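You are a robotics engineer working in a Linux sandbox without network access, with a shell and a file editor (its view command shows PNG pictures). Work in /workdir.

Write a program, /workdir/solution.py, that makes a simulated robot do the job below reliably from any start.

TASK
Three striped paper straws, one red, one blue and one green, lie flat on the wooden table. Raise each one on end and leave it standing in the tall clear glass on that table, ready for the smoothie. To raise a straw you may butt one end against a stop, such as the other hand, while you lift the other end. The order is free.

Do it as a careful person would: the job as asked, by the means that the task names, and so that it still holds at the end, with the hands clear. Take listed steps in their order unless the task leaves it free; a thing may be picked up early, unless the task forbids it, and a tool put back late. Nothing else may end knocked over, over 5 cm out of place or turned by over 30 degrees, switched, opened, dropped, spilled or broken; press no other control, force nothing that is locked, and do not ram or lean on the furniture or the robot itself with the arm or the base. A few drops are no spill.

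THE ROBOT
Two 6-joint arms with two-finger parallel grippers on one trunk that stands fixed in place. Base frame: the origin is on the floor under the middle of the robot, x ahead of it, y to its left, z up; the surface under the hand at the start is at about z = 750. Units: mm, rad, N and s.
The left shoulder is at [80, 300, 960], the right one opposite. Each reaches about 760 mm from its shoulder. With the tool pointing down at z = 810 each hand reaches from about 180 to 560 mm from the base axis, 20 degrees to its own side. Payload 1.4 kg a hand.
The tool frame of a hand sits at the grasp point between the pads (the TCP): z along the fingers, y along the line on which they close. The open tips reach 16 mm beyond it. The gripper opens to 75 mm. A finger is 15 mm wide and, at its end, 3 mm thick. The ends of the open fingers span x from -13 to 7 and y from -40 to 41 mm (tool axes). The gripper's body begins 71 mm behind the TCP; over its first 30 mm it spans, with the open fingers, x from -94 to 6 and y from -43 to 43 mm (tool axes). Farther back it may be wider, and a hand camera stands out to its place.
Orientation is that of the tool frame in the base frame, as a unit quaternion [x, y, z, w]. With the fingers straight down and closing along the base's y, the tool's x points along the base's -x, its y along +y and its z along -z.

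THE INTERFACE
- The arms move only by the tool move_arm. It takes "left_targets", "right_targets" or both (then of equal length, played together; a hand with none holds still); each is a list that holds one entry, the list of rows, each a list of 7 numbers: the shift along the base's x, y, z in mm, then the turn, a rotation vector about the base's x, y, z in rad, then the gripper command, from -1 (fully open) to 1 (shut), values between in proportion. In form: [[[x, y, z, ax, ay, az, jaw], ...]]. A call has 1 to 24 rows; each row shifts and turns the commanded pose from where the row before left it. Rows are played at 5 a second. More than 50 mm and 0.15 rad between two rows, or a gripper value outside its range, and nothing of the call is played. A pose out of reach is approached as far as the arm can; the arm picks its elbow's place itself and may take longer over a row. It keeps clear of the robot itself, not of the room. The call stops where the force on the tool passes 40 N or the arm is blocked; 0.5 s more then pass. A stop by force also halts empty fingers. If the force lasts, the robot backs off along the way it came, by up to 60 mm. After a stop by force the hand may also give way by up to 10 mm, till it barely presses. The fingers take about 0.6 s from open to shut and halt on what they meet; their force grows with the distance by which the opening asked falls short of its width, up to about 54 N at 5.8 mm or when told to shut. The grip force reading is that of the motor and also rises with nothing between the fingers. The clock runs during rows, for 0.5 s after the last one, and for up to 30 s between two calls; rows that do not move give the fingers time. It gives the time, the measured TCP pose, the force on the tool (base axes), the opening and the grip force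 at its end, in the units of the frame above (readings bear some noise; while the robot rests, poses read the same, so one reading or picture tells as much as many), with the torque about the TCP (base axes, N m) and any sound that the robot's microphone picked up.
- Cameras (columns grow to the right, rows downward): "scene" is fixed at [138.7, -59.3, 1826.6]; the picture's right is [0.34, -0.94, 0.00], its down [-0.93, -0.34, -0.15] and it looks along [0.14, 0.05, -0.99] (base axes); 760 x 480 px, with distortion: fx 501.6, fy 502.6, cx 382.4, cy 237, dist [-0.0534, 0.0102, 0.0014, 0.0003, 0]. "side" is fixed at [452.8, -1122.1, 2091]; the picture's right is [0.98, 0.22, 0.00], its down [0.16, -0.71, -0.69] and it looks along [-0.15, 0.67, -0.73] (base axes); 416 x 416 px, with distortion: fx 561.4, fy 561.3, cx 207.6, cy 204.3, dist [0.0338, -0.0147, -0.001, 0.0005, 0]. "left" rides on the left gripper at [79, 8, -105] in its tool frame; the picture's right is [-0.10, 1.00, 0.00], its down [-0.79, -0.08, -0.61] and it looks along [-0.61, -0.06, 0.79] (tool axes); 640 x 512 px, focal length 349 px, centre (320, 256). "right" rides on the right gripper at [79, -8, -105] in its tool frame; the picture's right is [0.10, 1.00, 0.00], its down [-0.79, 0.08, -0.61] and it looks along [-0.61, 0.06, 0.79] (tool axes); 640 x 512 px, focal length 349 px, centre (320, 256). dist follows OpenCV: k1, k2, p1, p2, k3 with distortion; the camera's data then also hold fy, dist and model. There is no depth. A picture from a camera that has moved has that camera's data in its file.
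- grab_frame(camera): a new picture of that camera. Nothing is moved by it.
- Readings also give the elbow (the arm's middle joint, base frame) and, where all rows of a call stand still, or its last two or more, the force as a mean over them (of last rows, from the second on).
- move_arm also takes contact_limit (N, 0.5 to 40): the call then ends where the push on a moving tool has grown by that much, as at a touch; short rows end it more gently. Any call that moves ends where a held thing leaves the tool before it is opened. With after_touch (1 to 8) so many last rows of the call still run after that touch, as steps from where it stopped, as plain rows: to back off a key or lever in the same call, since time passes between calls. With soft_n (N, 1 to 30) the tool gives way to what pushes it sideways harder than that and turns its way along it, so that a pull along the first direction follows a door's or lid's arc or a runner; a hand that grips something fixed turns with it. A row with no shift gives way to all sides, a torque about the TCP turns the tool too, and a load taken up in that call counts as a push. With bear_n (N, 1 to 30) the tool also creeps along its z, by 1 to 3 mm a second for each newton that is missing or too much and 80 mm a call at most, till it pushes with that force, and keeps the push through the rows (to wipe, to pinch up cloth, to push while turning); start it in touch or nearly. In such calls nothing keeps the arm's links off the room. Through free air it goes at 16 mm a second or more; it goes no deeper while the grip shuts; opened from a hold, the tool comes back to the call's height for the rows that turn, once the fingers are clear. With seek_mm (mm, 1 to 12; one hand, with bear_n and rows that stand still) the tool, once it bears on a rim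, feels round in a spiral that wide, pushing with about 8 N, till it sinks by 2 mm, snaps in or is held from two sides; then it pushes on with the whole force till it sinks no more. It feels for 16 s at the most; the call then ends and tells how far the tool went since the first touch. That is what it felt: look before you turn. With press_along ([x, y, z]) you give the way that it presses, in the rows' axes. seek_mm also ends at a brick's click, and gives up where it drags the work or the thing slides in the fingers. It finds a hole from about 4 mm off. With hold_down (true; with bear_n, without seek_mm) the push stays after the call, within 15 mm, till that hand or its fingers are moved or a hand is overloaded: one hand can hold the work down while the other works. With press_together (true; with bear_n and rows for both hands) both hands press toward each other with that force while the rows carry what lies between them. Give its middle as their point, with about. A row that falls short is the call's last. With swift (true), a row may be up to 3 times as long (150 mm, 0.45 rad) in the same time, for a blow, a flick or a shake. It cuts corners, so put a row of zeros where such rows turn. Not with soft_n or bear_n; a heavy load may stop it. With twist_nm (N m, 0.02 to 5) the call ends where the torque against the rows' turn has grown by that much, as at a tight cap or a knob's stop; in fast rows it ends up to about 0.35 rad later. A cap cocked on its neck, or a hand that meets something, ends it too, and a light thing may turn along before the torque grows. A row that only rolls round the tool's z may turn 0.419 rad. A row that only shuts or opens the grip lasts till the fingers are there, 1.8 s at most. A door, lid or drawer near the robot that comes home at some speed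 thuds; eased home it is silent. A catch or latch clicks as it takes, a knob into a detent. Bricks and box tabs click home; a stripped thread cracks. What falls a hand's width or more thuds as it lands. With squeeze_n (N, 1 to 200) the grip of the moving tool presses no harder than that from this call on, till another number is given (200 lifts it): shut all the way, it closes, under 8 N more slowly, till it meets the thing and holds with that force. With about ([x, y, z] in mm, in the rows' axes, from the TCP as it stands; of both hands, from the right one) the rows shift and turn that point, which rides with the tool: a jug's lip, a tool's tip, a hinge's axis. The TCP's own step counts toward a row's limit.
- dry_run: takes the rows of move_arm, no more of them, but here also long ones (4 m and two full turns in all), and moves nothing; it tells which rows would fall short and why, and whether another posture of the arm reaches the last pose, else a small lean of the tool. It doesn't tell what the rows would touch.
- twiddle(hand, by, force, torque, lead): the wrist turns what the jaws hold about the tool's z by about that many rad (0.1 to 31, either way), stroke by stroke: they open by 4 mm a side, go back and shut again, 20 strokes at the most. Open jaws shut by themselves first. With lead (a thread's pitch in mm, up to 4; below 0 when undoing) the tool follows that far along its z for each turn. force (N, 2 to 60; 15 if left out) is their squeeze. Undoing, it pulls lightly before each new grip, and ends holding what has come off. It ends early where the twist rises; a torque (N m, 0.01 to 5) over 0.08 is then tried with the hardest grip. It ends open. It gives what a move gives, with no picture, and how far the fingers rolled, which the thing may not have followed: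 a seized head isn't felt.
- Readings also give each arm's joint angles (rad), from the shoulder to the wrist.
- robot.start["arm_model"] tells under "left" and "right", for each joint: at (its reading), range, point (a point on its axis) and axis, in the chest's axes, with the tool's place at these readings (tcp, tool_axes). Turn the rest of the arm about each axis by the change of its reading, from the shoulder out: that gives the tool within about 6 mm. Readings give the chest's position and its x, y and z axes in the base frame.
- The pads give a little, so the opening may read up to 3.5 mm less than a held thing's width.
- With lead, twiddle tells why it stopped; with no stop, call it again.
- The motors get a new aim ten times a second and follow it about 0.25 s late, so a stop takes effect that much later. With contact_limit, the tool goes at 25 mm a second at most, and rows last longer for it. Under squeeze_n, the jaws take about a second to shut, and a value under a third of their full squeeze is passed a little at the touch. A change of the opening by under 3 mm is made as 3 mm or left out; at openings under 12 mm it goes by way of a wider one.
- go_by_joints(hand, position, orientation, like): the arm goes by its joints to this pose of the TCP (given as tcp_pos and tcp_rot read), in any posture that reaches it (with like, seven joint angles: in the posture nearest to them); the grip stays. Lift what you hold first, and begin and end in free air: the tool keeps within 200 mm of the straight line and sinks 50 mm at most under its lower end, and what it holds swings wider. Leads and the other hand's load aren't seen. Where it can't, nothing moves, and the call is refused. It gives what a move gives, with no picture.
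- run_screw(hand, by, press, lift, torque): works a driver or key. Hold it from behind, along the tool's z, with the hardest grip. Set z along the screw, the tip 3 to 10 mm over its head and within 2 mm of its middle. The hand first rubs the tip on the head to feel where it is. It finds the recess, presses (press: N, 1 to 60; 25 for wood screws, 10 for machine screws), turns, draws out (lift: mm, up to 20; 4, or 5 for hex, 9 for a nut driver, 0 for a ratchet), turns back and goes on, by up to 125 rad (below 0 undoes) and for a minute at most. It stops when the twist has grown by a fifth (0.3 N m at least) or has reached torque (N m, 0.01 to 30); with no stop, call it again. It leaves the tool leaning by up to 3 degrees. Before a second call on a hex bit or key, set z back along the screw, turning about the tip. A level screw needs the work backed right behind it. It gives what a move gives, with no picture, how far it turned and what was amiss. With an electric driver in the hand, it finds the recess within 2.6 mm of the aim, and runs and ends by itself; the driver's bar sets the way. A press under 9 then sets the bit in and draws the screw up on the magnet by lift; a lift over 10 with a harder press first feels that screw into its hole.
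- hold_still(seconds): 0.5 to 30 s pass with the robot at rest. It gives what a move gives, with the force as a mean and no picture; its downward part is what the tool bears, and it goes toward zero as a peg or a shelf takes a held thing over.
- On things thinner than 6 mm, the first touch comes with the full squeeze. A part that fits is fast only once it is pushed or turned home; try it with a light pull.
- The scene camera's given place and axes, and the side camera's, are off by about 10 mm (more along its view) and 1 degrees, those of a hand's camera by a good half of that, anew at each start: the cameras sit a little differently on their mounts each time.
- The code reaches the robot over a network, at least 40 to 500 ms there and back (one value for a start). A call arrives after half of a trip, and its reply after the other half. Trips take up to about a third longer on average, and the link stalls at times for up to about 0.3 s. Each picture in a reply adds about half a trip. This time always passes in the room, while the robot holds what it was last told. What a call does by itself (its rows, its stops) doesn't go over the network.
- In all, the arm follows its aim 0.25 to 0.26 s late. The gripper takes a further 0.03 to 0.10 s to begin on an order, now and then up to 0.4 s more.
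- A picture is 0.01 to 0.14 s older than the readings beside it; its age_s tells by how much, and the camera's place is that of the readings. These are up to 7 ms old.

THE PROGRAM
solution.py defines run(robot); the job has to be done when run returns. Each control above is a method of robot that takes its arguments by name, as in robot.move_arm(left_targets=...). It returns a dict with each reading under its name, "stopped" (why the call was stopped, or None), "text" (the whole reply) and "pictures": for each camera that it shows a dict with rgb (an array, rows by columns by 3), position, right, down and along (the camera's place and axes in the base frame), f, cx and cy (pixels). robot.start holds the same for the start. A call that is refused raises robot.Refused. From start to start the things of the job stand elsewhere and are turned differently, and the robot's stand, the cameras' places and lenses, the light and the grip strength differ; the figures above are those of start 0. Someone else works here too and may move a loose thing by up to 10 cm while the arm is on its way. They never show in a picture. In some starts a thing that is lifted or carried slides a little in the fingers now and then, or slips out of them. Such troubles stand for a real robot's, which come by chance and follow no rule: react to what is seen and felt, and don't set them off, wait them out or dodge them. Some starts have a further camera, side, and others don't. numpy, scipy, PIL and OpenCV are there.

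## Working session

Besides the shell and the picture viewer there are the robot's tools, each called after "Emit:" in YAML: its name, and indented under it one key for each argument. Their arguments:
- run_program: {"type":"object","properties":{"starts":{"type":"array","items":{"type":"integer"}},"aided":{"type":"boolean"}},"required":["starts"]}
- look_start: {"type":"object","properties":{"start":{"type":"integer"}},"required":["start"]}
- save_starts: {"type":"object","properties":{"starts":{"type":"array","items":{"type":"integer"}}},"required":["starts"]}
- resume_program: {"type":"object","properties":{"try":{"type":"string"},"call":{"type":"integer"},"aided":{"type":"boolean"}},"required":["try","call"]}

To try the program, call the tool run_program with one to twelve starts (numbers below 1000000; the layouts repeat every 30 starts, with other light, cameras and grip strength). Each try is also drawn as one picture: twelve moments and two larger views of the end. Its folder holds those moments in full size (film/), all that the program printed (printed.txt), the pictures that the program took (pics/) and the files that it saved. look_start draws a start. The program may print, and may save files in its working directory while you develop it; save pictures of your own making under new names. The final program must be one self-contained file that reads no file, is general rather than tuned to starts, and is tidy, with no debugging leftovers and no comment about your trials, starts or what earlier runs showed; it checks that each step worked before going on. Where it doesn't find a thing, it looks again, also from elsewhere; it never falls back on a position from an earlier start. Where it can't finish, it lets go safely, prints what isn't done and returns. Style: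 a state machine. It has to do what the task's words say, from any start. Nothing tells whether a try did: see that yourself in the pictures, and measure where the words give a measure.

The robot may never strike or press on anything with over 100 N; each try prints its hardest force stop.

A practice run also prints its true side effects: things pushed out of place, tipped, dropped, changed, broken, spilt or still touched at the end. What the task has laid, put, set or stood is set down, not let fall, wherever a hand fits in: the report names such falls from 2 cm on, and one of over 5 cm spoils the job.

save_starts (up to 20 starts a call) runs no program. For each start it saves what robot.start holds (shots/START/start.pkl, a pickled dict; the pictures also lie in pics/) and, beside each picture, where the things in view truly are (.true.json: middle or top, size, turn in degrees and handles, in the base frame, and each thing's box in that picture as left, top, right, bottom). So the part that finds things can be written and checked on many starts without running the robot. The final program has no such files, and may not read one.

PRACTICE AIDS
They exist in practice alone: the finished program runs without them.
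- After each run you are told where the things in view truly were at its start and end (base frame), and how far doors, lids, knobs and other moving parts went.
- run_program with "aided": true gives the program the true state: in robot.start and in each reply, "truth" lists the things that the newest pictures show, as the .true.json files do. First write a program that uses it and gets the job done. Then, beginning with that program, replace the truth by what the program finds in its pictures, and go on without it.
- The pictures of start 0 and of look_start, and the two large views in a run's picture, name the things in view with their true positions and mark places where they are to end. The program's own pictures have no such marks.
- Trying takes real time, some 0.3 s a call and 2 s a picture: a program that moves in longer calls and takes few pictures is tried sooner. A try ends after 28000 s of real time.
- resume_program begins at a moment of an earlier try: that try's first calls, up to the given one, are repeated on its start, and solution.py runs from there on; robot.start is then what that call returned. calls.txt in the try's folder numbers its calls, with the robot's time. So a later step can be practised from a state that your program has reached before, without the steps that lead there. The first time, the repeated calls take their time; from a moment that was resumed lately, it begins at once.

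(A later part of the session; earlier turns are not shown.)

```bash
cd /workdir && cat runs/019_start72/printed.txt | head -50; echo ----; tail -80 runs/019_start72/log.txt; echo ----; tail -80 runs/019_start72/lag.txt
```

```text
inspect: the right arm fell short
survey: the right arm fell short
survey: the right arm fell short
survey: the right arm fell short
survey: the right arm fell short
survey: the right arm fell short
survey: the right arm fell short
survey: the right arm fell short
survey: the right arm fell short
survey: the right arm fell short
survey: the right arm fell short
survey: the right arm fell short
survey: the right arm fell short
survey: the right arm fell short
survey: the right arm fell short
survey: the right arm fell short
survey: the right arm fell short
survey: the right arm fell short
survey: the right arm fell short
survey: the right arm fell short
survey: the right arm fell short
survey: the right arm fell short
survey: the right arm fell short
survey: the right arm fell short
survey: the right arm fell short
finish: the right arm fell short
finish: the right arm fell short
All straws stand in the glass.
----
      rim fits [([1.7, -0.0], 0.72), ([1.7, -0.0], 0.72)]
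   standing? red n21 top [ 8.  34.8 51.5] cross [ 6.4 27.   0. ] foot [   2.3    6.5 -136. ] seen [  46.1 -129.1]
   standing? green n20 top [ 13.6 -31.2  57.6] cross [ 10. -23.   0.] foot [   1.6   -3.5 -136. ] seen [  52.2 -131.6]
   standing? blue n19 top [42.5  0.8 52.3] cross [33.   0.4  0. ] foot [   8.5   -0.6 -136. ] seen [  46.9 -110. ]
!! inspect: the right arm fell short
[251] RECOVER
[251] SURVEY
!! survey: the right arm fell short
[252] RECOVER
[252] SURVEY
!! survey: the right arm fell short
[253] RECOVER
[253] SURVEY
!! survey: the right arm fell short
[254] RECOVER
[254] SURVEY
!! survey: the right arm fell short
[255] RECOVER
[255] SURVEY
!! survey: the right arm fell short
[256] RECOVER
[256] SURVEY
!! survey: the right arm fell short
[258] RECOVER
[258] SURVEY
!! survey: the right arm fell short
[259] RECOVER
[259] SURVEY
!! survey: the right arm fell short
[260] RECOVER
[260] SURVEY
!! survey: the right arm fell short
[261] RECOVER
[261] SURVEY
!! survey: the right arm fell short
[262] RECOVER
[262] SURVEY
!! survey: the right arm fell short
[264] RECOVER
[264] SURVEY
!! survey: the right arm fell short
[265] RECOVER
[265] SURVEY
!! survey: the right arm fell short
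[266] RECOVER
[266] SURVEY
!! survey: the right arm fell short
[267] RECOVER
[267] SURVEY
!! survey: the right arm fell short
[268] RECOVER
[268] SURVEY
!! survey: the right arm fell short
[269] RECOVER
[269] SURVEY
!! survey: the right arm fell short
[271] RECOVER
[271] SURVEY
!! survey: the right arm fell short
[272] RECOVER
[272] SURVEY
!! survey: the right arm fell short
[273] RECOVER
[273] SURVEY
!! survey: the right arm fell short
[274] RECOVER
[274] SURVEY
!! survey: the right arm fell short
[275] RECOVER
[275] SURVEY
!! survey: the right arm fell short
[276] RECOVER
[276] SURVEY
!! survey: the right arm fell short
[278] RECOVER
[278] SURVEY
!! survey: the right arm fell short
!! finish: the right arm fell short
!! finish: the right arm fell short
!! All straws stand in the glass.
----
134.6 right [314.2 141.4 962.7] lag [ 1.7 -1.4 -5. ] F [0.2, -0.3, 1.1] gap 4.7
135.3 right [314.6 141.2 958.6] lag [ 1.3 -1.2 -4.9] F [0.2, -0.1, 2.5] gap 4.7
136.1 right [314.6 142.2 953.8] lag [ 1.3 -2.2 -4.1] F [0.3, 0.8, 2.3] gap 4.7
136.8 right [314.7 142.3 949.6] lag [ 1.2 -2.3 -3.9] F [-0.5, 0.5, 0.3] gap 4.7
137.6 right [314.4 141.8 945.5] lag [ 1.5 -1.8 -3.8] F [-0.1, 0.0, 1.9] gap 4.7
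138.4 right [314.4 141.3 942.3] lag [ 1.5 -1.3 -4.6] F [0.5, 0.9, 3.5] gap 4.7
139.1 right [314.6 142.1 941.3] lag [ 1.3 -2.1 -7.6] F [-0.6, -1.5, 3.1] gap 4.7
140.0 right [315.2 143.2 940.7] lag [  0.7  -3.2 -11. ] F [-1.0, -0.2, 4.6] gap 4.7
140.8 right [314.9 143.  941.2] lag [ 1.  -3.  -5.5] F [0.5, 2.1, -2.3] gap 4.7
141.9 right [314.9 142.  936.3] lag [ 1.  -2.  -0.6] F [-0.6, 1.5, -1.7] gap 15.8
143.7 right [294.2 115.2 960.2] lag [-0.8 -2.   0.5] F [3.8, 4.2, -4.3] gap 15.8
145.5 right [ 259.4  127.6 1018.1] lag [-0.9  1.5  7.3] F [0.9, -0.1, -0.5] gap 15.8
155.2 right [ 149.3 -564.8 1031.4] lag [-1.2 -0.3  3. ] F [0.5, -0.3, -1.3] gap 15.8
158.0 left [ 314.5  370.1 1072.7] lag [3.  5.5 2.5] F [-0.8, -4.2, -4.1] gap 74.7
160.9 left [ 149.5  562.8 1033.9] lag [-1.4  2.3  0.5] F [1.6, -1.2, -1.2] gap 74.7
167.6 left [437.1 430.9 906.4] lag [ 1.7 -1.9 -3.1] F [-2.4, -0.9, 0.0] gap 74.7
170.0 left [448.4 445.6 830.5] lag [ 0.7 -0.1 -3.3] F [-7.8, -5.1, 0.6] gap 56.7
172.2 left [445.7 439.2 790.3] lag [-0.1  0.5 -4.2] F [-5.9, -2.0, 1.6] gap 26.7
173.5 left [443.8 437.5 776.4] lag [-0.8 -1.  -5.9] F [0.7, 0.7, 0.9] gap 26.7
174.6 left [443.7 435.8 767.7] lag [ -1.3  -2.5 -10.6] F [-0.9, 1.9, 4.8] gap 26.7
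175.4 left [444.  435.8 767.4] lag [ -1.9  -3.3 -13.3] F [-0.7, 2.1, 6.0] gap 26.7
176.2 left [444.2 436.1 767.3] lag [ -2.5  -4.4 -16.2] F [3.0, 4.4, 6.6] gap 26.7
176.9 left [444.3 436.5 767.1] lag [ -3.1  -5.7 -19. ] F [3.8, 4.6, 7.2] gap 26.7
177.7 left [444.3 436.5 766.9] lag [ -3.7  -6.8 -21.8] F [2.7, 4.3, 8.2] gap 26.7
178.4 left [444.  435.9 767.9] lag [ -3.4  -6.2 -12.7] F [6.3, 6.5, 4.3] gap 26.7
181.3 left [439.8 436.7 766.6] lag [  0.8  -7.  -11.4] F [-0.2, 2.9, 5.1] gap 5.0
183.3 left [435.3 430.4 826.8] lag [ 5.3 -0.7  8.4] F [-1.9, -0.1, -2.0] gap 5.0
187.8 left [ 507.9  325.7 1002.3] lag [0.6 0.6 7.6] F [-1.0, 0.9, -1.6] gap 5.0
191.9 left [ 286.1  133.6 1264. ] lag [0.9 1.8 2. ] F [2.2, 1.1, 0.3] gap 5.0
194.1 left [ 279.3  135.8 1140.4] lag [0.9 1.6 1.1] F [-0.6, -1.9, 3.0] gap 5.0
201.8 right [ 325.4   19.7 1030.9] lag [ 0.5  2.  -2.2] F [-1.5, -1.7, 0.6] gap 75.0
204.1 left [ 295.1  125.5 1109.4] lag [ 1.4  0.3 -1.7] F [-3.4, -2.1, 2.7] gap 5.0
204.9 left [ 296.   124.2 1105.3] lag [ 0.7  0.5 -0.2] F [-0.9, 0.7, -1.7] gap 5.0
206.8 left [ 300.   126.  1059.4] lag [ 1.2  1.  -3.1] F [-2.1, -2.9, 1.3] gap 5.0
207.5 left [ 300.1  125.5 1057.4] lag [ 1.6  1.8 -3.3] F [-1.6, -0.3, 2.1] gap 5.0
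209.2 left [ 304.7  126.7 1012.4] lag [ 1.5  1.7 -4. ] F [-2.9, -1.1, 1.8] gap 5.0
210.8 left [307.3 126.7 976.1] lag [ 2.4  1.7 -4.2] F [-3.2, 0.9, 2.1] gap 5.0
211.5 left [308.3 126.9 971.3] lag [ 1.4  1.5 -3.4] F [-1.7, -0.4, 2.5] gap 5.0
212.3 left [308.6 127.5 967.3] lag [ 1.1  0.9 -3.4] F [-1.9, 1.1, 2.5] gap 5.0
213.1 left [308.9 126.7 963.4] lag [ 0.8  1.7 -3.5] F [-0.5, 0.1, 1.5] gap 5.0
213.8 left [308.8 126.7 958.3] lag [ 0.9  1.7 -2.4] F [-0.8, -0.1, 2.6] gap 5.0
214.6 left [309.4 126.5 955.7] lag [ 0.3  1.9 -3.8] F [-1.6, -0.4, 2.6] gap 5.0
215.3 left [310.7 124.7 955.2] lag [-1.   3.7 -7.3] F [-0.9, 0.0, 4.2] gap 5.0
216.1 left [311.4 124.4 954.6] lag [ -1.7   4.  -10.7] F [-1.2, 0.0, 4.5] gap 5.3
216.9 left [310.8 125.9 955.1] lag [-1.1  2.5 -5.2] F [0.4, -0.1, -1.1] gap 5.0
218.0 left [309.4 127.2 952.1] lag [ 0.3  1.2 -2.2] F [-0.3, -0.5, -1.0] gap 16.1
219.8 left [274.2 128.1 971.2] lag [0.5 0.3 3.7] F [2.7, 0.5, -1.7] gap 16.1
220.9 left [ 274.   127.6 1011.6] lag [0.7 0.8 3.3] F [1.8, 0.9, -3.0] gap 16.1
223.1 left [ 383.4  271.7 1077.3] lag [0.5 2.9 0.6] F [-2.4, 0.9, -2.7] gap 16.1
227.2 left [ 148.1  564.9 1034.1] lag [-0.   0.2  0.3] F [1.0, -1.4, -0.8] gap 16.1
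235.4 right [ 150.1 -564.9 1031.5] lag [-2.  -0.2  2.9] F [2.0, -1.7, 0.1] gap 75.0
246.4 right [ 283.7   19.7 1035.5] lag [ 0.   2.4 -0.6] F [1.7, -5.8, -1.2] gap 75.0
248.2 right [ 193.5  116.5 1032.2] lag [-2.4  2.7 -3.5] F [4.0, -9.9, -3.3] gap 75.0
250.7 right [ 155.3  130.6 1044.3] lag [-35.2   8.1  26.2] F [2.5, -0.1, -3.7] gap 75.0
251.8 right [ 155.2  130.6 1044.4] lag [-71.   11.9  42. ] F [2.1, 0.1, -3.3] gap 75.0
253.0 right [ 155.2  130.6 1044.5] lag [-71.1  11.8  42. ] F [2.7, 0.5, -3.1] gap 75.0
254.1 right [ 155.2  130.7 1044.6] lag [-71.1  11.7  42. ] F [2.6, 0.2, -3.3] gap 75.0
255.3 right [ 155.2  130.7 1044.7] lag [-71.1  11.8  42. ] F [1.1, 0.1, -2.5] gap 75.0
256.4 right [ 155.2  130.7 1044.8] lag [-71.1  11.8  42. ] F [1.7, 0.0, -1.6] gap 75.0
257.5 right [ 155.2  130.8 1044.9] lag [-71.1  11.7  42. ] F [1.7, 1.4, -2.9] gap 75.0
258.6 right [ 155.2  130.9 1044.9] lag [-71.1  11.7  42.1] F [2.3, 1.6, -3.8] gap 75.0
259.8 right [ 155.2  130.9 1045. ] lag [-71.1  11.8  42. ] F [2.5, 0.2, -1.8] gap 75.0
261.1 right [ 155.2  130.9 1045.1] lag [-71.1  11.8  42. ] F [2.6, 1.2, -2.5] gap 75.0
262.4 right [ 155.2  130.9 1045.2] lag [-71.1  11.7  42. ] F [1.2, 0.8, -3.1] gap 75.0
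263.6 right [ 155.1  130.9 1045.3] lag [-71.   11.8  42.1] F [1.2, 1.1, -2.3] gap 75.0
264.8 right [ 155.1  131.  1045.3] lag [-71.1  11.6  42.1] F [2.8, 1.2, -2.4] gap 75.0
266.0 right [ 155.1  131.  1045.4] lag [-71.1  11.7  42. ] F [1.4, -0.5, -2.3] gap 75.0
267.1 right [ 155.1  131.1 1045.6] lag [-71.1  11.6  41.9] F [2.1, 0.7, -2.2] gap 75.0
268.3 right [ 155.1  131.1 1045.6] lag [-71.1  11.6  42.1] F [1.4, 0.2, -1.7] gap 75.0
269.4 right [ 155.1  131.2 1045.7] lag [-71.1  11.5  42. ] F [1.7, 1.0, -2.0] gap 75.0
270.6 right [ 155.1  131.2 1045.8] lag [-71.1  11.7  42. ] F [1.4, 1.5, -2.3] gap 75.0
271.8 right [ 155.1  131.2 1045.8] lag [-71.1  11.6  42.1] F [1.8, 0.4, -1.6] gap 75.0
273.0 right [ 155.1  131.2 1045.9] lag [-71.1  11.6  42. ] F [2.2, 1.0, -2.1] gap 75.0
274.1 right [ 155.1  131.2 1046. ] lag [-71.1  11.6  42. ] F [2.4, 0.7, -2.4] gap 75.0
275.2 right [ 155.1  131.2 1046. ] lag [-71.1  11.6  42.1] F [2.7, 0.9, -0.8] gap 75.0
276.3 right [ 155.1  131.3 1046.1] lag [-71.1  11.5  42. ] F [2.6, 1.3, -2.3] gap 75.0
277.5 right [ 155.1  131.3 1046.1] lag [-71.1  11.6  42.1] F [1.9, 1.8, -2.3] gap 75.0
278.6 right [ 155.2  131.2 1046.2] lag [-71.2  11.7  42. ] F [1.3, -0.2, -2.4] gap 75.0
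279.9 right [ 155.2  131.2 1046.2] lag [-71.1  11.6  42.1] F [2.3, 0.6, -1.3] gap 75.0
281.0 right [ 155.2  131.2 1046.3] lag [-71.1  11.6  42. ] F [2.5, 1.4, -1.3] gap 75.0
```

```bash
cd /workdir && cat src/p0_head.py src/p1_kin.py src/p3_plan.py
```

```text
"""Stand three paper straws in a tall glass.

The scene camera finds the straws and the glass. One hand pinches a straw near an end, guided by its own
camera, and turns it upright. The other hand's camera watches the straw and the rim while the straw is
lowered to the bottom of the glass. Units are mm and rad, in the base frame unless a name says otherwise.
"""
from dataclasses import dataclass, replace
from enum import Enum, auto
from itertools import product

import cv2
import numpy as np
from scipy import ndimage
from scipy.optimize import least_squares
from scipy.sparse.csgraph import dijkstra
from scipy.spatial.transform import Rotation

def note(text): open("log.txt", "a").write(str(text) + "\n")  # DEV
import builtins  # DEV
def print(*a, **k): builtins.print(*a, **k); note("!! " + " ".join(map(str, a)))  # DEV
UP = np.array([0.0, 0.0, 1.0])
SIDE = {"left": 1.0, "right": -1.0}
OTHER = {"left": "right", "right": "left"}
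COLOURS = ("red", "green", "blue")

TABLE_Z = 750.0
TABLE_MIDDLE, TABLE_REACH = np.array([515.0, 0.0, TABLE_Z]), (425.0, 560.0)
STRAW_LENGTH, STRAW_RADIUS = 197.0, 3.0
STRIPE_PITCH, STRIPE_COUNT = 8.86, 22
GLASS_HEIGHT, GLASS_DEPTH, GLASS_RADIUS, RIM_RADIUS = 150.0, 136.0, 32.0, 30.5
RIM_Z = TABLE_Z + GLASS_HEIGHT


def unit(v):
    v = np.asarray(v, float)
    return v / np.linalg.norm(v, axis=-1, keepdims=True)


def level(v):
    """The horizontal part of v."""
    return np.asarray(v, float) * [1.0, 1.0, 0.0]


def heading(angle):
    angle = np.asarray(angle, float)
    return np.stack([np.cos(angle), np.sin(angle), np.zeros(angle.shape)], -1)


def turn(vector):
    return Rotation.from_rotvec(vector).as_matrix()


def turn_between(a, b):
    """The rotation vector of the least turn that takes unit vector a to unit vector b."""
    axis = np.cross(a, b)
    sine = np.linalg.norm(axis)
    return axis * np.arctan2(sine, a @ b) / max(sine, 1e-9)


def rotvec(matrix):
    return Rotation.from_matrix(matrix).as_rotvec()


def mesh(*ranges):
    """Every combination of the values, as flat arrays."""
    return [values.ravel() for values in np.meshgrid(*ranges, indexing="ij")]


def frame(first, third):
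    """Right-handed axes, as columns, with this first axis and the third one nearest to the given."""
    first, third = np.broadcast_arrays(unit(first), third)
    third = unit(third - first * (first * third).sum(-1, keepdims=True))
    return np.stack([first, np.cross(third, first), third], -1)


def segment_distance(points, a, b):
    along = np.clip((points - a) @ (b - a) / ((b - a) @ (b - a)), 0.0, 1.0)
    return np.linalg.norm(points - a - along[..., None] * (b - a), axis=-1)


@dataclass
class Straw:
    """A straw's axis: one end and the direction from it to the other."""
    end: np.ndarray
    way: np.ndarray

    def at(self, distance):
        return self.end + np.multiply.outer(distance, self.way)

    def points(self, count):
        """Evenly spaced points from end to end; the end and the way may be arrays."""
        return self.end[..., None, :] + self.way[..., None, :] * np.linspace(0.0, STRAW_LENGTH, count)[:, None]

    @property
    def far_end(self):
        return self.at(STRAW_LENGTH)

    @property
    def middle(self):
        return self.at(STRAW_LENGTH / 2)

    def flipped(self):
        return Straw(self.far_end, -self.way)

    def shifted(self, shift):
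        return Straw(self.end + shift, self.way)

    def in_base(self, pose):
        return Straw(pose[0] + pose[1] @ self.end, pose[1] @ self.way)

    def in_tool(self, pose):
        return Straw((self.end - pose[0]) @ pose[1], self.way @ pose[1])


# ---------------------------------------------------------------- the arm and the room around it

UPPER_ARM, FOREARM, FOREARM_BEND, WRIST_LINK, HAND_LENGTH, HAND_CRANK = 264.0, 252.24, 0.2402, 74.0, 166.3, 44.0
JOINT_LOW = np.array([-2.5, -1.53, 0.42, -1.536, -1.45, -2.059])
JOINT_HIGH = np.array([2.5, 2.05, 3.05, 1.536, 1.45, 2.059])
MOUNT_LOW, MOUNT_HIGH = np.array([-110.0, -455.0, 790.0]), np.array([158.0, 455.0, 856.0])
FULL_OPENING = 75.0
FINGER_TIP = np.array([2.0, 0.0, 13.0])
CAMERA_PLACE = np.array([79.0, 0.0, -105.0])
CLUTTER_HEIGHT = 22.0

# Balls (x, y, z, radius) in the tool frame; a finger's y counts from its pad.
FINGER_BALLS = np.array([[2, 2, 10, 6], [-2, 3, -4, 10], [-4, 6, -25, 11], [-24, 5, -27, 11], [-7, 13, -55, 15],
                         [-42, 12, -52, 15], [-80, 12, -72, 14]], float)
HAND_BALLS = np.array([[x, y, -86, 19] for x in (-12, -44, -76) for y in (-27, 27)]
                      + [[-44, 0, -120, 32], [-44, 0, -160, 36], [15, 0, -120, 12], [48, 0, -116, 12],
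                         [86, 0, -113, 24]], float)
TIP_BALLS, ARM_BALLS, STRAW_BALLS = 8, 11, 12


def arm_base(hand):
    return np.array([60.0, 300.0 * SIDE[hand], 960.0])


def chain(hand, q):
    """The places of the arm's joints and the pose of its tool, for any array of joint vectors."""
    q = np.asarray(q, float)
    out, across = heading(q[..., 0]), heading(q[..., 0] + np.pi / 2)

    def way(pitch):
        return np.sin(pitch)[..., None] * out + np.cos(pitch)[..., None] * UP

    fore, pitch = q[..., 1] + q[..., 2], q[..., 1] + q[..., 2] + q[..., 3]
    shoulder = arm_base(hand) + 20.0 * out
    elbow = shoulder + UPPER_ARM * way(q[..., 1])
    wrist = elbow + FOREARM * way(fore - FOREARM_BEND)
    centre = wrist + WRIST_LINK * way(pitch)
    yaw_axis = way(pitch + np.pi / 2)
    z = np.cos(q[..., 4:5]) * way(pitch) + np.sin(q[..., 4:5]) * across
    x = np.cos(q[..., 5:6]) * yaw_axis + np.sin(q[..., 5:6]) * np.cross(z, yaw_axis)
    return {"shoulder": shoulder, "elbow": elbow, "knuckle": elbow + 60.0 * way(fore - np.pi / 2), "wrist": wrist,
            "motor": centre - 68.0 * yaw_axis, "place": centre + HAND_LENGTH * z + HAND_CRANK * x,
            "axes": np.stack([x, np.cross(z, x), z], -1)}


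def tool_pose(hand, q):
    links = chain(hand, q)
    return links["place"], links["axes"]


def joints_for(hand, place, axes):
    """The elbow-up joint vectors for an array of tool poses; NaN where a pose is out of reach."""
    x, z = axes[..., 0], axes[..., 2]
    centre = place - HAND_LENGTH * z - HAND_CRANK * x - arm_base(hand)
    swing = np.arctan2(centre[..., 1], centre[..., 0])
    out, across = heading(swing), heading(swing + np.pi / 2)
    yaw = np.arcsin(np.clip((z * across).sum(-1), -1.0, 1.0))
    pitch = (np.arctan2((z * out).sum(-1), z[..., 2]) + 0.5) % (2 * np.pi) - 0.5
    yaw_axis = np.cos(pitch)[..., None] * out - np.sin(pitch)[..., None] * UP
    roll = np.arctan2((x * np.cross(z, yaw_axis)).sum(-1), (x * yaw_axis).sum(-1))
    ahead = (centre * out).sum(-1) - 20.0 - WRIST_LINK * np.sin(pitch)
    above = centre[..., 2] - WRIST_LINK * np.cos(pitch)
    cosine = (ahead ** 2 + above ** 2 - UPPER_ARM ** 2 - FOREARM ** 2) / (2 * UPPER_ARM * FOREARM)
    bend = np.where(np.abs(cosine) < 1.0, np.arccos(np.clip(cosine, -1.0, 1.0)), np.nan)
    lift = np.arctan2(ahead, above) - np.arctan2(FOREARM * np.sin(bend), UPPER_ARM + FOREARM * np.cos(bend))
    return np.stack([swing, lift, bend + FOREARM_BEND, pitch - lift - bend - FOREARM_BEND, yaw, roll], -1)


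def joint_room(q):
    """The least distance of any joint from its limits; negative beyond them or out of reach."""
    return np.nan_to_num(np.minimum(q - JOINT_LOW, JOINT_HIGH - q), nan=-9.0).min(-1)


def tool_balls(opening):
    fingers = FINGER_BALLS + [0.0, opening / 2, 0.0, 0.0]
    return np.concatenate([np.stack([fingers, fingers * [1, -1, 1, 1]], 1).reshape(-1, 4), HAND_BALLS])


def body_balls(hand, q, opening, held=None):
    """Centres and radii of balls that cover the hand, then the arm, then the straw held (tool frame)."""
    links = chain(hand, q)

    def carried(points):
        return links["place"][..., None, :] + points @ np.swapaxes(links["axes"], -1, -2)

    def between(a, b, share):
        return links[a] + share * (links[b] - links[a])

    arm = ([links["motor"], links["wrist"]] + [between("wrist", "knuckle", s) for s in (0.25, 0.5, 0.75, 1.0)]
           + [between("elbow", "shoulder", s) for s in (0.0, 0.25, 0.5, 0.75, 1.0)])
    balls = tool_balls(opening)
    centres = [carried(balls[:, :3]), np.stack(arm, -2)]
    radii = [balls[:, 3], [44, 44, 38, 40, 48, 48, 54, 42, 42, 42, 46]]
    if held is not None:
        centres.append(carried(held.at(np.linspace(0.0, STRAW_LENGTH, STRAW_BALLS))))
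        radii.append([STRAW_RADIUS] * STRAW_BALLS)
    return np.concatenate(centres, -2), np.concatenate(radii)


@dataclass
class Room:
    """What an arm has to keep clear of."""
    rim: np.ndarray = None
    standing: tuple = ()
    wall_x: float = 750.0
    other_arm: tuple = None

    def clearance(self, hand, q, opening, held=None, at_table=False, at_glass=False):
        """The least gap of the body; the finger tips may near the table or the straw enter the glass if told."""
        centres, radii = body_balls(hand, np.nan_to_num(q), opening, held)
        index = np.arange(len(radii))
        first_arm = len(FINGER_BALLS) * 2 + len(HAND_BALLS)
        in_hand, is_straw = index < first_arm, index >= first_arm + ARM_BALLS
        is_upper_arm = (index >= first_arm + 7) & ~is_straw

        height = centres[..., 2] - TABLE_Z - CLUTTER_HEIGHT
        gap = np.where(at_table & (index < TIP_BALLS) | (at_table | at_glass) & is_straw, np.inf, height)
        gap = np.minimum(gap, np.where(is_upper_arm, np.inf, mount_distance(centres)))
        gap = np.minimum(gap, self.wall_x - centres[..., 0])
        if self.rim is not None:
            near = self.glass_distance(centres)
            for straw in self.standing:
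                near = np.minimum(near, segment_distance(centres, straw.end, straw.far_end) - STRAW_RADIUS)
            gap = np.minimum(gap, np.where(at_glass & is_straw, np.inf, near))
        if self.other_arm is not None:
            gap = np.minimum(gap, ball_distance(centres, *self.other_arm) - 15.0)
        own = ball_distance(centres, centres[..., is_upper_arm, :], radii[is_upper_arm])
        gap = np.minimum(gap, np.where(in_hand | is_straw, own, np.inf))
        return (gap - radii).min(-1)

    def glass_distance(self, points):
        side = np.linalg.norm(points[..., :2] - self.rim[:2], axis=-1) - GLASS_RADIUS
        above = points[..., 2] - self.rim[2]
        return np.hypot(np.maximum(side, 0.0), np.maximum(above, 0.0)) + np.minimum(np.maximum(side, above), 0.0)

    def hides(self, eye, points):
        """Whether the robot's mount or the glass stands between the eye and each point."""
        rays = points[..., None, :] + unit(eye - points)[..., None, :] * np.arange(10.0, 200.0, 10.0)[:, None]
        distance = mount_distance(rays)
        if self.rim is not None:
            distance = np.minimum(distance, self.glass_distance(rays))
        return distance.min(-1) < 5.0

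    def in_line_with_glass(self, eye, points):
        """Whether a straw that stands in the glass could appear where each point does."""
        rays = points[..., None, :] + unit(eye - points)[..., None, :] * np.arange(0.0, 500.0, 10.0)[:, None]
        return Room(self.rim + (STRAW_LENGTH - GLASS_DEPTH) * UP).glass_distance(rays).min(-1) < 14.0


def mount_distance(points):
    outside = np.maximum(MOUNT_LOW - points, points - MOUNT_HIGH)
    return np.linalg.norm(np.maximum(outside, 0.0), axis=-1) + np.minimum(outside.max(-1), 0.0)


def ball_distance(points, centres, radii):
    """The distance of each point from the nearest of the balls."""
    square = ((points ** 2).sum(-1)[..., :, None] + (centres ** 2).sum(-1)[..., None, :]
              - 2 * points @ np.swapaxes(centres, -1, -2))
    return (np.sqrt(np.maximum(square, 0.0)) - radii).min(-1)


def blocked(eyes, points, centres, radii):
    """Whether a ball stands between each eye and each point."""
    rays, balls = points - eyes[..., None, :], centres - eyes[..., None, :]
    length = np.linalg.norm(rays, axis=-1, keepdims=True)
    ahead = rays / length @ np.swapaxes(balls, -1, -2)
    along = np.clip(ahead, 0.0, length)
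    return ((balls ** 2).sum(-1)[..., None, :] - 2 * along * ahead + along ** 2 < radii ** 2).any(-1)


# ---------------------------------------------------------------- planning

OVERHANG = 20.0
GRASP_OPENING, RELEASE_OPENING = 26.0, 16.0
LIFT_HEIGHT = 70.0
DEPTHS = np.array([-60.0, -16.0, 35.0, 80.0, 116.0, GLASS_DEPTH])
FOOT_OFFSET, FINAL_LEAN = 5.0, 0.065
PITCHES, TILTS = np.radians([-30, -20, -10, 0, 10, 20]), np.radians([0, -5, 5, -10, 10, -15, 15])
OVERHANGS = (OVERHANG, 45.0, 70.0, 100.0, 130.0, 155.0, 175.0)
RELAY_COST = 4.5


def pinched(pitch, overhang):
    """A straw, in the tool frame, that passes between the finger tips and on toward the camera's side."""
    way = np.array([np.cos(pitch), 0.0, np.sin(pitch)])
    return Straw(FINGER_TIP - overhang * way, way)


def pose_for(held, straw, pointing):
    """The tool poses that bring the held straw to these places, the fingers pointing this way as far as they can."""
    axes = frame(straw.way, pointing) @ frame(held.way, UP).T
    return straw.end - axes @ held.end, axes


def table_pose(held, straw, tilt):
    """The tool poses for straws that lie flat, with the hand tilted round them."""
    tilt = np.asarray(tilt)[..., None]
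    return pose_for(held, straw, np.sin(tilt) * np.cross(UP, straw.way) - np.cos(tilt) * UP)


def strain(hand, poses, room, opening, held=None, **exempt):
    """The cost of series of poses: it grows near joint limits and obstacles and is infinite when too near."""
    q = joints_for(hand, *poses)
    slack = joint_room(q).min(-1)
    gap = np.zeros(slack.shape)
    gap[slack > 0.05] = room.clearance(hand, q[slack > 0.05], opening, held, **exempt).min(-1)
    cost = 8.0 * np.maximum(0.35 - slack, 0.0) + 50.0 * np.maximum(0.16 - slack, 0.0)
    return np.where(gap > 8.0, cost + np.maximum(30.0 - gap, 0.0) ** 2 / 90.0, np.inf)


@dataclass
class Descent:
    """A way into the glass: the fingers' heading, the side on which the straw will lean, and its slant at entry."""
    facing: np.ndarray
    sector: np.ndarray
    slant: np.ndarray
    cost: float = 0.0

    def straws(self, rim, depths):
        """The straw, top end first, with its tip at each depth below the rim."""
        ahead, aside = heading(self.facing)[..., None, :], heading(self.sector)[..., None, :]
        depths = np.asarray(depths)[:, None]
        progress = np.clip(depths / DEPTHS[-2], 0.0, 1.0)
        back = np.tan(self.slant)[..., None, None] * (1.0 - progress) * ahead
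        way = unit(back - FINAL_LEAN * progress * aside - UP)
        tip = rim - depths * UP + FOOT_OFFSET * aside - np.clip(-20.0 - depths, 0.0, 20.0) * ahead
        return Straw(tip - way * STRAW_LENGTH, way)

    def poses(self, held, rim, depths):
        return pose_for(held, self.straws(rim, depths), heading(self.facing)[..., None, :])

    def left_standing(self):
        """Where the straw will lean on the rim once it is let go, counted from the rim."""
        foot = FOOT_OFFSET * heading(self.sector) - GLASS_DEPTH * UP
        return Straw(foot, unit((RIM_RADIUS - STRAW_RADIUS) * heading(self.sector) - foot)).flipped()

    def withdrawal(self):
        return 25.0 * UP - 35.0 * heading(self.facing)

    def all_poses(self, held, rim):
        places, axes = self.poses(held, rim, np.r_[DEPTHS, GLASS_DEPTH])
        places[..., -1, :] += self.withdrawal()
        return places, axes


def plan_descents(hand, held, room, facings):
    """For each workable heading of the fingers, the best way to stand the held straw in the glass; cheapest first."""
    facing, sector, slant = mesh(facings, np.radians(np.arange(-90, 91, 18)), np.radians([0, 10, 20]))
    ways = Descent(facing, sector, slant)
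    places, axes = ways.all_poses(held, room.rim)
    cost = strain(hand, (places, axes), replace(room, standing=()), RELEASE_OPENING, held, at_glass=True)
    cost += 5.0 * slant + 2.0 * np.maximum(0.4 - np.cos(sector - facing), 0.0) + (facing + 0.7 * SIDE[hand]) ** 2
    if len(room.standing) < len(COLOURS) - 1:
        cost += np.abs(np.abs(sector) - 1.0)
    good = np.isfinite(cost)
    balls = tool_balls(RELEASE_OPENING)
    fingers = places[good, -3:, None] + balls[:, :3] @ np.swapaxes(axes[good, -3:], -1, -2)
    shaft = ways.straws(room.rim, DEPTHS[1:]).points(25)[good]
    for other in room.standing:
        finger_gap = (segment_distance(fingers, other.end, other.far_end) - balls[:, 3]).min((1, 2))
        shaft_gap = segment_distance(shaft, other.end, other.far_end).min(2)
        cost[good] += np.maximum(18.0 - finger_gap, 0.0) ** 2 / 100 + np.maximum(14.0 - shaft_gap, 0.0).mean(1) / 3
    each = len(cost) // len(facings)
    best = cost.reshape(-1, each).argmin(1) + each * np.arange(len(facings))
    return [Descent(facing[i], sector[i], slant[i], cost[i]) for i in best[np.argsort(cost[best])] if good[i]]


def watching_poses(rim):
    """Tool poses whose camera sees the rim and an upright straw, either between the open fingers or beside them."""
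    bearing, rise, distance, roll = mesh(np.radians(np.arange(0, 360, 10)), np.radians([35, 42, 49]),
                                         [290.0, 340.0, 400.0], [-1.0, 0.0, 1.0])
    eyes = rim + distance[:, None] * (heading(bearing) * np.cos(rise)[:, None] + UP * np.sin(rise)[:, None])
    rolled = np.abs(roll)[:, None]
    sight = unit(rim + 60.0 * rolled * UP - eyes)
    finger_side = roll[:, None] * np.cross(sight, UP) + (1.0 - rolled) * UP
    sight_in_tool = UP - (0.36 - 0.05 * rolled) * [1.0, 0.0, 0.0]
    axes = frame(sight, finger_side) @ np.swapaxes(frame(sight_in_tool, -UP), -1, -2)
    return eyes, (eyes - axes @ CAMERA_PLACE, axes), (distance - 290.0) / 70.0 + 6.0 * np.abs(rise - 0.75)


def plan_watch(hand, room, held=None, descent=None, shunned=()):
    """The best pose from which this hand can watch the glass, and the other hand's descent if there is one."""
    aside = 0.0 if descent is None else level(descent.straws(room.rim, DEPTHS[:1]).middle[0] - room.rim)
    eyes, (places, axes), cost = watching_poses(room.rim + aside / 2)
    if descent is not None:
        holder = OTHER[hand]
        centres, radii = body_balls(holder, joints_for(holder, *descent.all_poses(held, room.rim)), RELEASE_OPENING)
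        ring = room.rim + RIM_RADIUS * heading(np.arange(8) * np.pi / 4)
        for balls, shaft in zip(centres, descent.straws(room.rim, DEPTHS).points(7)):
            cost += 3.0 * blocked(eyes, np.r_[ring, shaft[2:]], balls, radii).mean(-1)
        room = replace(room, other_arm=(centres.reshape(-1, 3), np.tile(radii + 15.0, len(centres))))
    for eye in shunned:
        cost += 4.0 * np.exp(-np.linalg.norm(eyes - eye, axis=1) / 100.0)
    cost += strain(hand, (places[:, None], axes[:, None]), room, FULL_OPENING)
    best = np.argmin(cost)
    return (places[best], axes[best]), cost[best]


def plan_insertion(hand, held, room, shunned=()):
    """The cost, the descent and the other hand's watching pose that best stand the held straw in the glass."""
    best = (np.inf, None, None)
    for descent in plan_descents(hand, held, room, np.radians(np.arange(-120, 121, 10)))[:6]:
        if descent.cost < best[0] - 0.5:
            pose, cost = plan_watch(OTHER[hand], room, held, descent, shunned)
            best = min(best, (descent.cost + cost, descent, pose), key=lambda plan: plan[0])
    return best


def insertion_costs(room):
    """For each hand and each pitch of the straw in its fingers, how much dearer than the best its insertion is."""
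    costs = {(hand, pitch): plan_insertion(hand, pinched(pitch, OVERHANG), room)[0]
             for hand, pitch in product(SIDE, PITCHES)}
    return {key: cost - min(costs.values()) for key, cost in costs.items() if np.isfinite(cost)}


@dataclass
class Grasp:
    """How to take a lying straw. With a relay it is only moved to where it can be taken by its end."""
    hand: str
    straw: Straw
    pitch: float
    tilt: float
    overhang: float
    relay: bool
    cost: float

    @property
    def held(self):
        return pinched(self.pitch, self.overhang)

    @property
    def point(self):
        return self.straw.at(self.overhang)

    def pose(self, height=0.0):
        """The pose of the grasp, drawn back along the fingers by this height."""
        place, axes = table_pose(self.held, self.straw, self.tilt)
        return place - height * axes[:, 2], axes


def way_out(straw, room):
    """The level shift that draws a straw out from under the robot's mount, as far from the glass as can be."""
    short = max(MOUNT_HIGH[0] + 25.0 - min(straw.end[0], straw.far_end[0]), 0.0)
    shifts = [short * np.array([1.0, aside, 0.0]) for aside in (0.0, -0.8, 0.8)]
    return max(shifts, key=lambda shift: min(room.glass_distance(straw.shifted(shift).points(12)).min(), 50.0))


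def table_costs(hand, held, straws, tilt, room, out=np.zeros(3)):
    """The cost of coming down on straws that lie flat, and of leaving with them."""
    place, axes = table_pose(held, straws, tilt)
    places = np.stack([place, place - 30.0 * axes[..., 2], place - 70.0 * axes[..., 2], place + out + 14.0 * UP,
                       place + out + LIFT_HEIGHT * UP], -2)
    axes = np.broadcast_to(axes[..., None, :, :], places.shape + (3,))
    return strain(hand, (places, axes), room, GRASP_OPENING, at_table=True) + (np.asarray(tilt) / 0.14) ** 2


def plan_grasps(straw, others, room, insertions, hands=tuple(SIDE), turned=(False, True)):
    """All workable grasps of a lying straw among others, the cheapest first."""
    grasps, out = [], way_out(straw, room)
    for hand, flip, pitch, overhang in product(hands, turned, PITCHES, OVERHANGS):
        line = straw.flipped() if flip else straw
        tips = line.at(overhang) + np.outer(np.linspace(-0.6, 0.6, 5) * GRASP_OPENING, np.cross(UP, line.way))
        crowding = sum(max(22.0 - segment_distance(tips, other.end, other.far_end).min(), 0.0) ** 2 / 20.0
                       for other in others)
        costs = table_costs(hand, pinched(pitch, overhang), line, TILTS, room, out) + crowding + (pitch / 0.25) ** 2
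        sequel = insertions.get((hand, pitch), np.inf) if overhang == OVERHANG else np.inf
        relay = RELAY_COST + abs(overhang - 90.0) / 100.0
        if np.isfinite(costs.min()):
            grasps.append(Grasp(hand, line, pitch, TILTS[costs.argmin()], overhang, sequel > relay,
                                costs.min() + min(sequel, relay)))
    return sorted(grasps, key=lambda grasp: grasp.cost)


def plan_first_look(grasp, room):
    """A pose over the straw that shows much of it and is safe even if its place is some centimetres off."""
    height, along = mesh([80.0, 110.0, 140.0, 170.0, 200.0, 230.0], [-30.0, -10.0, 0.0, 25.0])
    place, axes = grasp.pose()
    places = place - np.outer(height, axes[:, 2]) + np.outer(along, grasp.straw.way)
    q = joints_for(grasp.hand, places, np.broadcast_to(axes, (len(places), 3, 3)))
    gaps = np.where(joint_room(q) > 0.06, room.clearance(grasp.hand, q, FULL_OPENING), -np.inf)
    wanted = 25.0 if grasp.overhang < STRAW_LENGTH / 2 else -10.0
    return places[np.argmax(np.minimum(gaps, 45.0) - 0.1 * np.abs(height - 140.0) - 0.2 * np.abs(along - wanted))], axes


def plan_laying(hand, held, others, room, insertions, wood_room):
    """The pose that lays the held straw on bare table where a hand can take it well by an end; or None."""
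    x, y, angle = mesh(np.arange(300.0, 541.0, 40.0), np.arange(-320.0, 321.0, 40.0), np.radians(np.arange(0, 360, 15)))
    spots = Straw(np.stack([x, y, np.full(x.shape, TABLE_Z + STRAW_RADIUS)], -1) - heading(angle) * STRAW_LENGTH / 2,
                  heading(angle))
    points = spots.points(9)
    free = room.glass_distance(points).min(-1) - 30.0
    cost = np.maximum(60.0 - wood_room(points).min(-1), 0.0) / 5.0 + np.maximum(110.0 - free, 0.0) / 30.0
    for other in others:
        free = np.minimum(free, segment_distance(points, other.end, other.far_end).min(-1))
    cost[free < 35.0] = np.inf
    good = np.isfinite(cost)
    cost[good] += table_costs(hand, held, Straw(spots.end[good], spots.way[good]), 0.0, room)
    good = np.isfinite(cost)
    if not good.any():
        return None
    spots, cost = Straw(spots.end[good], spots.way[good]), cost[good]
    again = np.full(cost.shape, 2 * RELAY_COST)
    for (taker, pitch), sequel in insertions.items():
        for line in (spots, spots.flipped()):
            taking = table_costs(taker, pinched(pitch, OVERHANG), line, 0.0, room) + (pitch / 0.25) ** 2
            again = np.minimum(again, taking + sequel)
    best = np.argmin(cost + again + np.linalg.norm(spots.middle - TABLE_MIDDLE, axis=-1) / 300.0)
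    return table_pose(held, Straw(spots.end[best], spots.way[best]), 0.0)


def plan_path(hand, start, goal, room, opening, held, margin):
    """Joint vectors from start to goal with clear straight legs between them; or None."""
    ends = np.array([start, goal])
    end_gaps = room.clearance(hand, ends, opening, held) - 3.0

    def spare(q):
        ramps = end_gaps + 80.0 * np.linalg.norm(q[..., None, :] - ends, axis=-1)
        return room.clearance(hand, q, opening, held) - np.minimum(ramps.min(-1), margin)

    random = np.random.default_rng(0)
    places, axes = tool_pose(hand, ends)
    raised = np.concatenate([joints_for(hand, places + rise * UP, axes) for rise in (40.0, 90.0, 150.0, 220.0)])
    scattered = start + random.uniform(size=(240, 1)) * (goal - start) + random.normal(size=(240, 6)) * np.outer(
        np.linspace(0.1, 0.7, 240), np.ones(6))
    vias = np.r_[raised, scattered]
    vias = vias[joint_room(vias) > 0.08]
    nodes = np.r_[ends, vias[spare(vias) > 0.0]]
    lengths = np.linalg.norm((nodes[:, None] - nodes) * [1.5, 1.5, 1.2, 0.8, 0.8, 0.5], axis=-1) + 0.15
    cleared = set()
    for _ in range(1500):
        before = dijkstra(lengths, indices=1, return_predecessors=True)[1]
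        if before[0] < 0:
            return None
        route = [0]
        while route[-1] != 1:
            route.append(before[route[-1]])
        for a, b in zip(route, route[1:]):
            if (a, b) not in cleared and spare(np.linspace(nodes[a], nodes[b], 40)).min() < 0.0:
                lengths[a, b] = lengths[b, a] = np.inf
                break
            cleared.add((a, b))
        else:
            return nodes[route]
    return None
```

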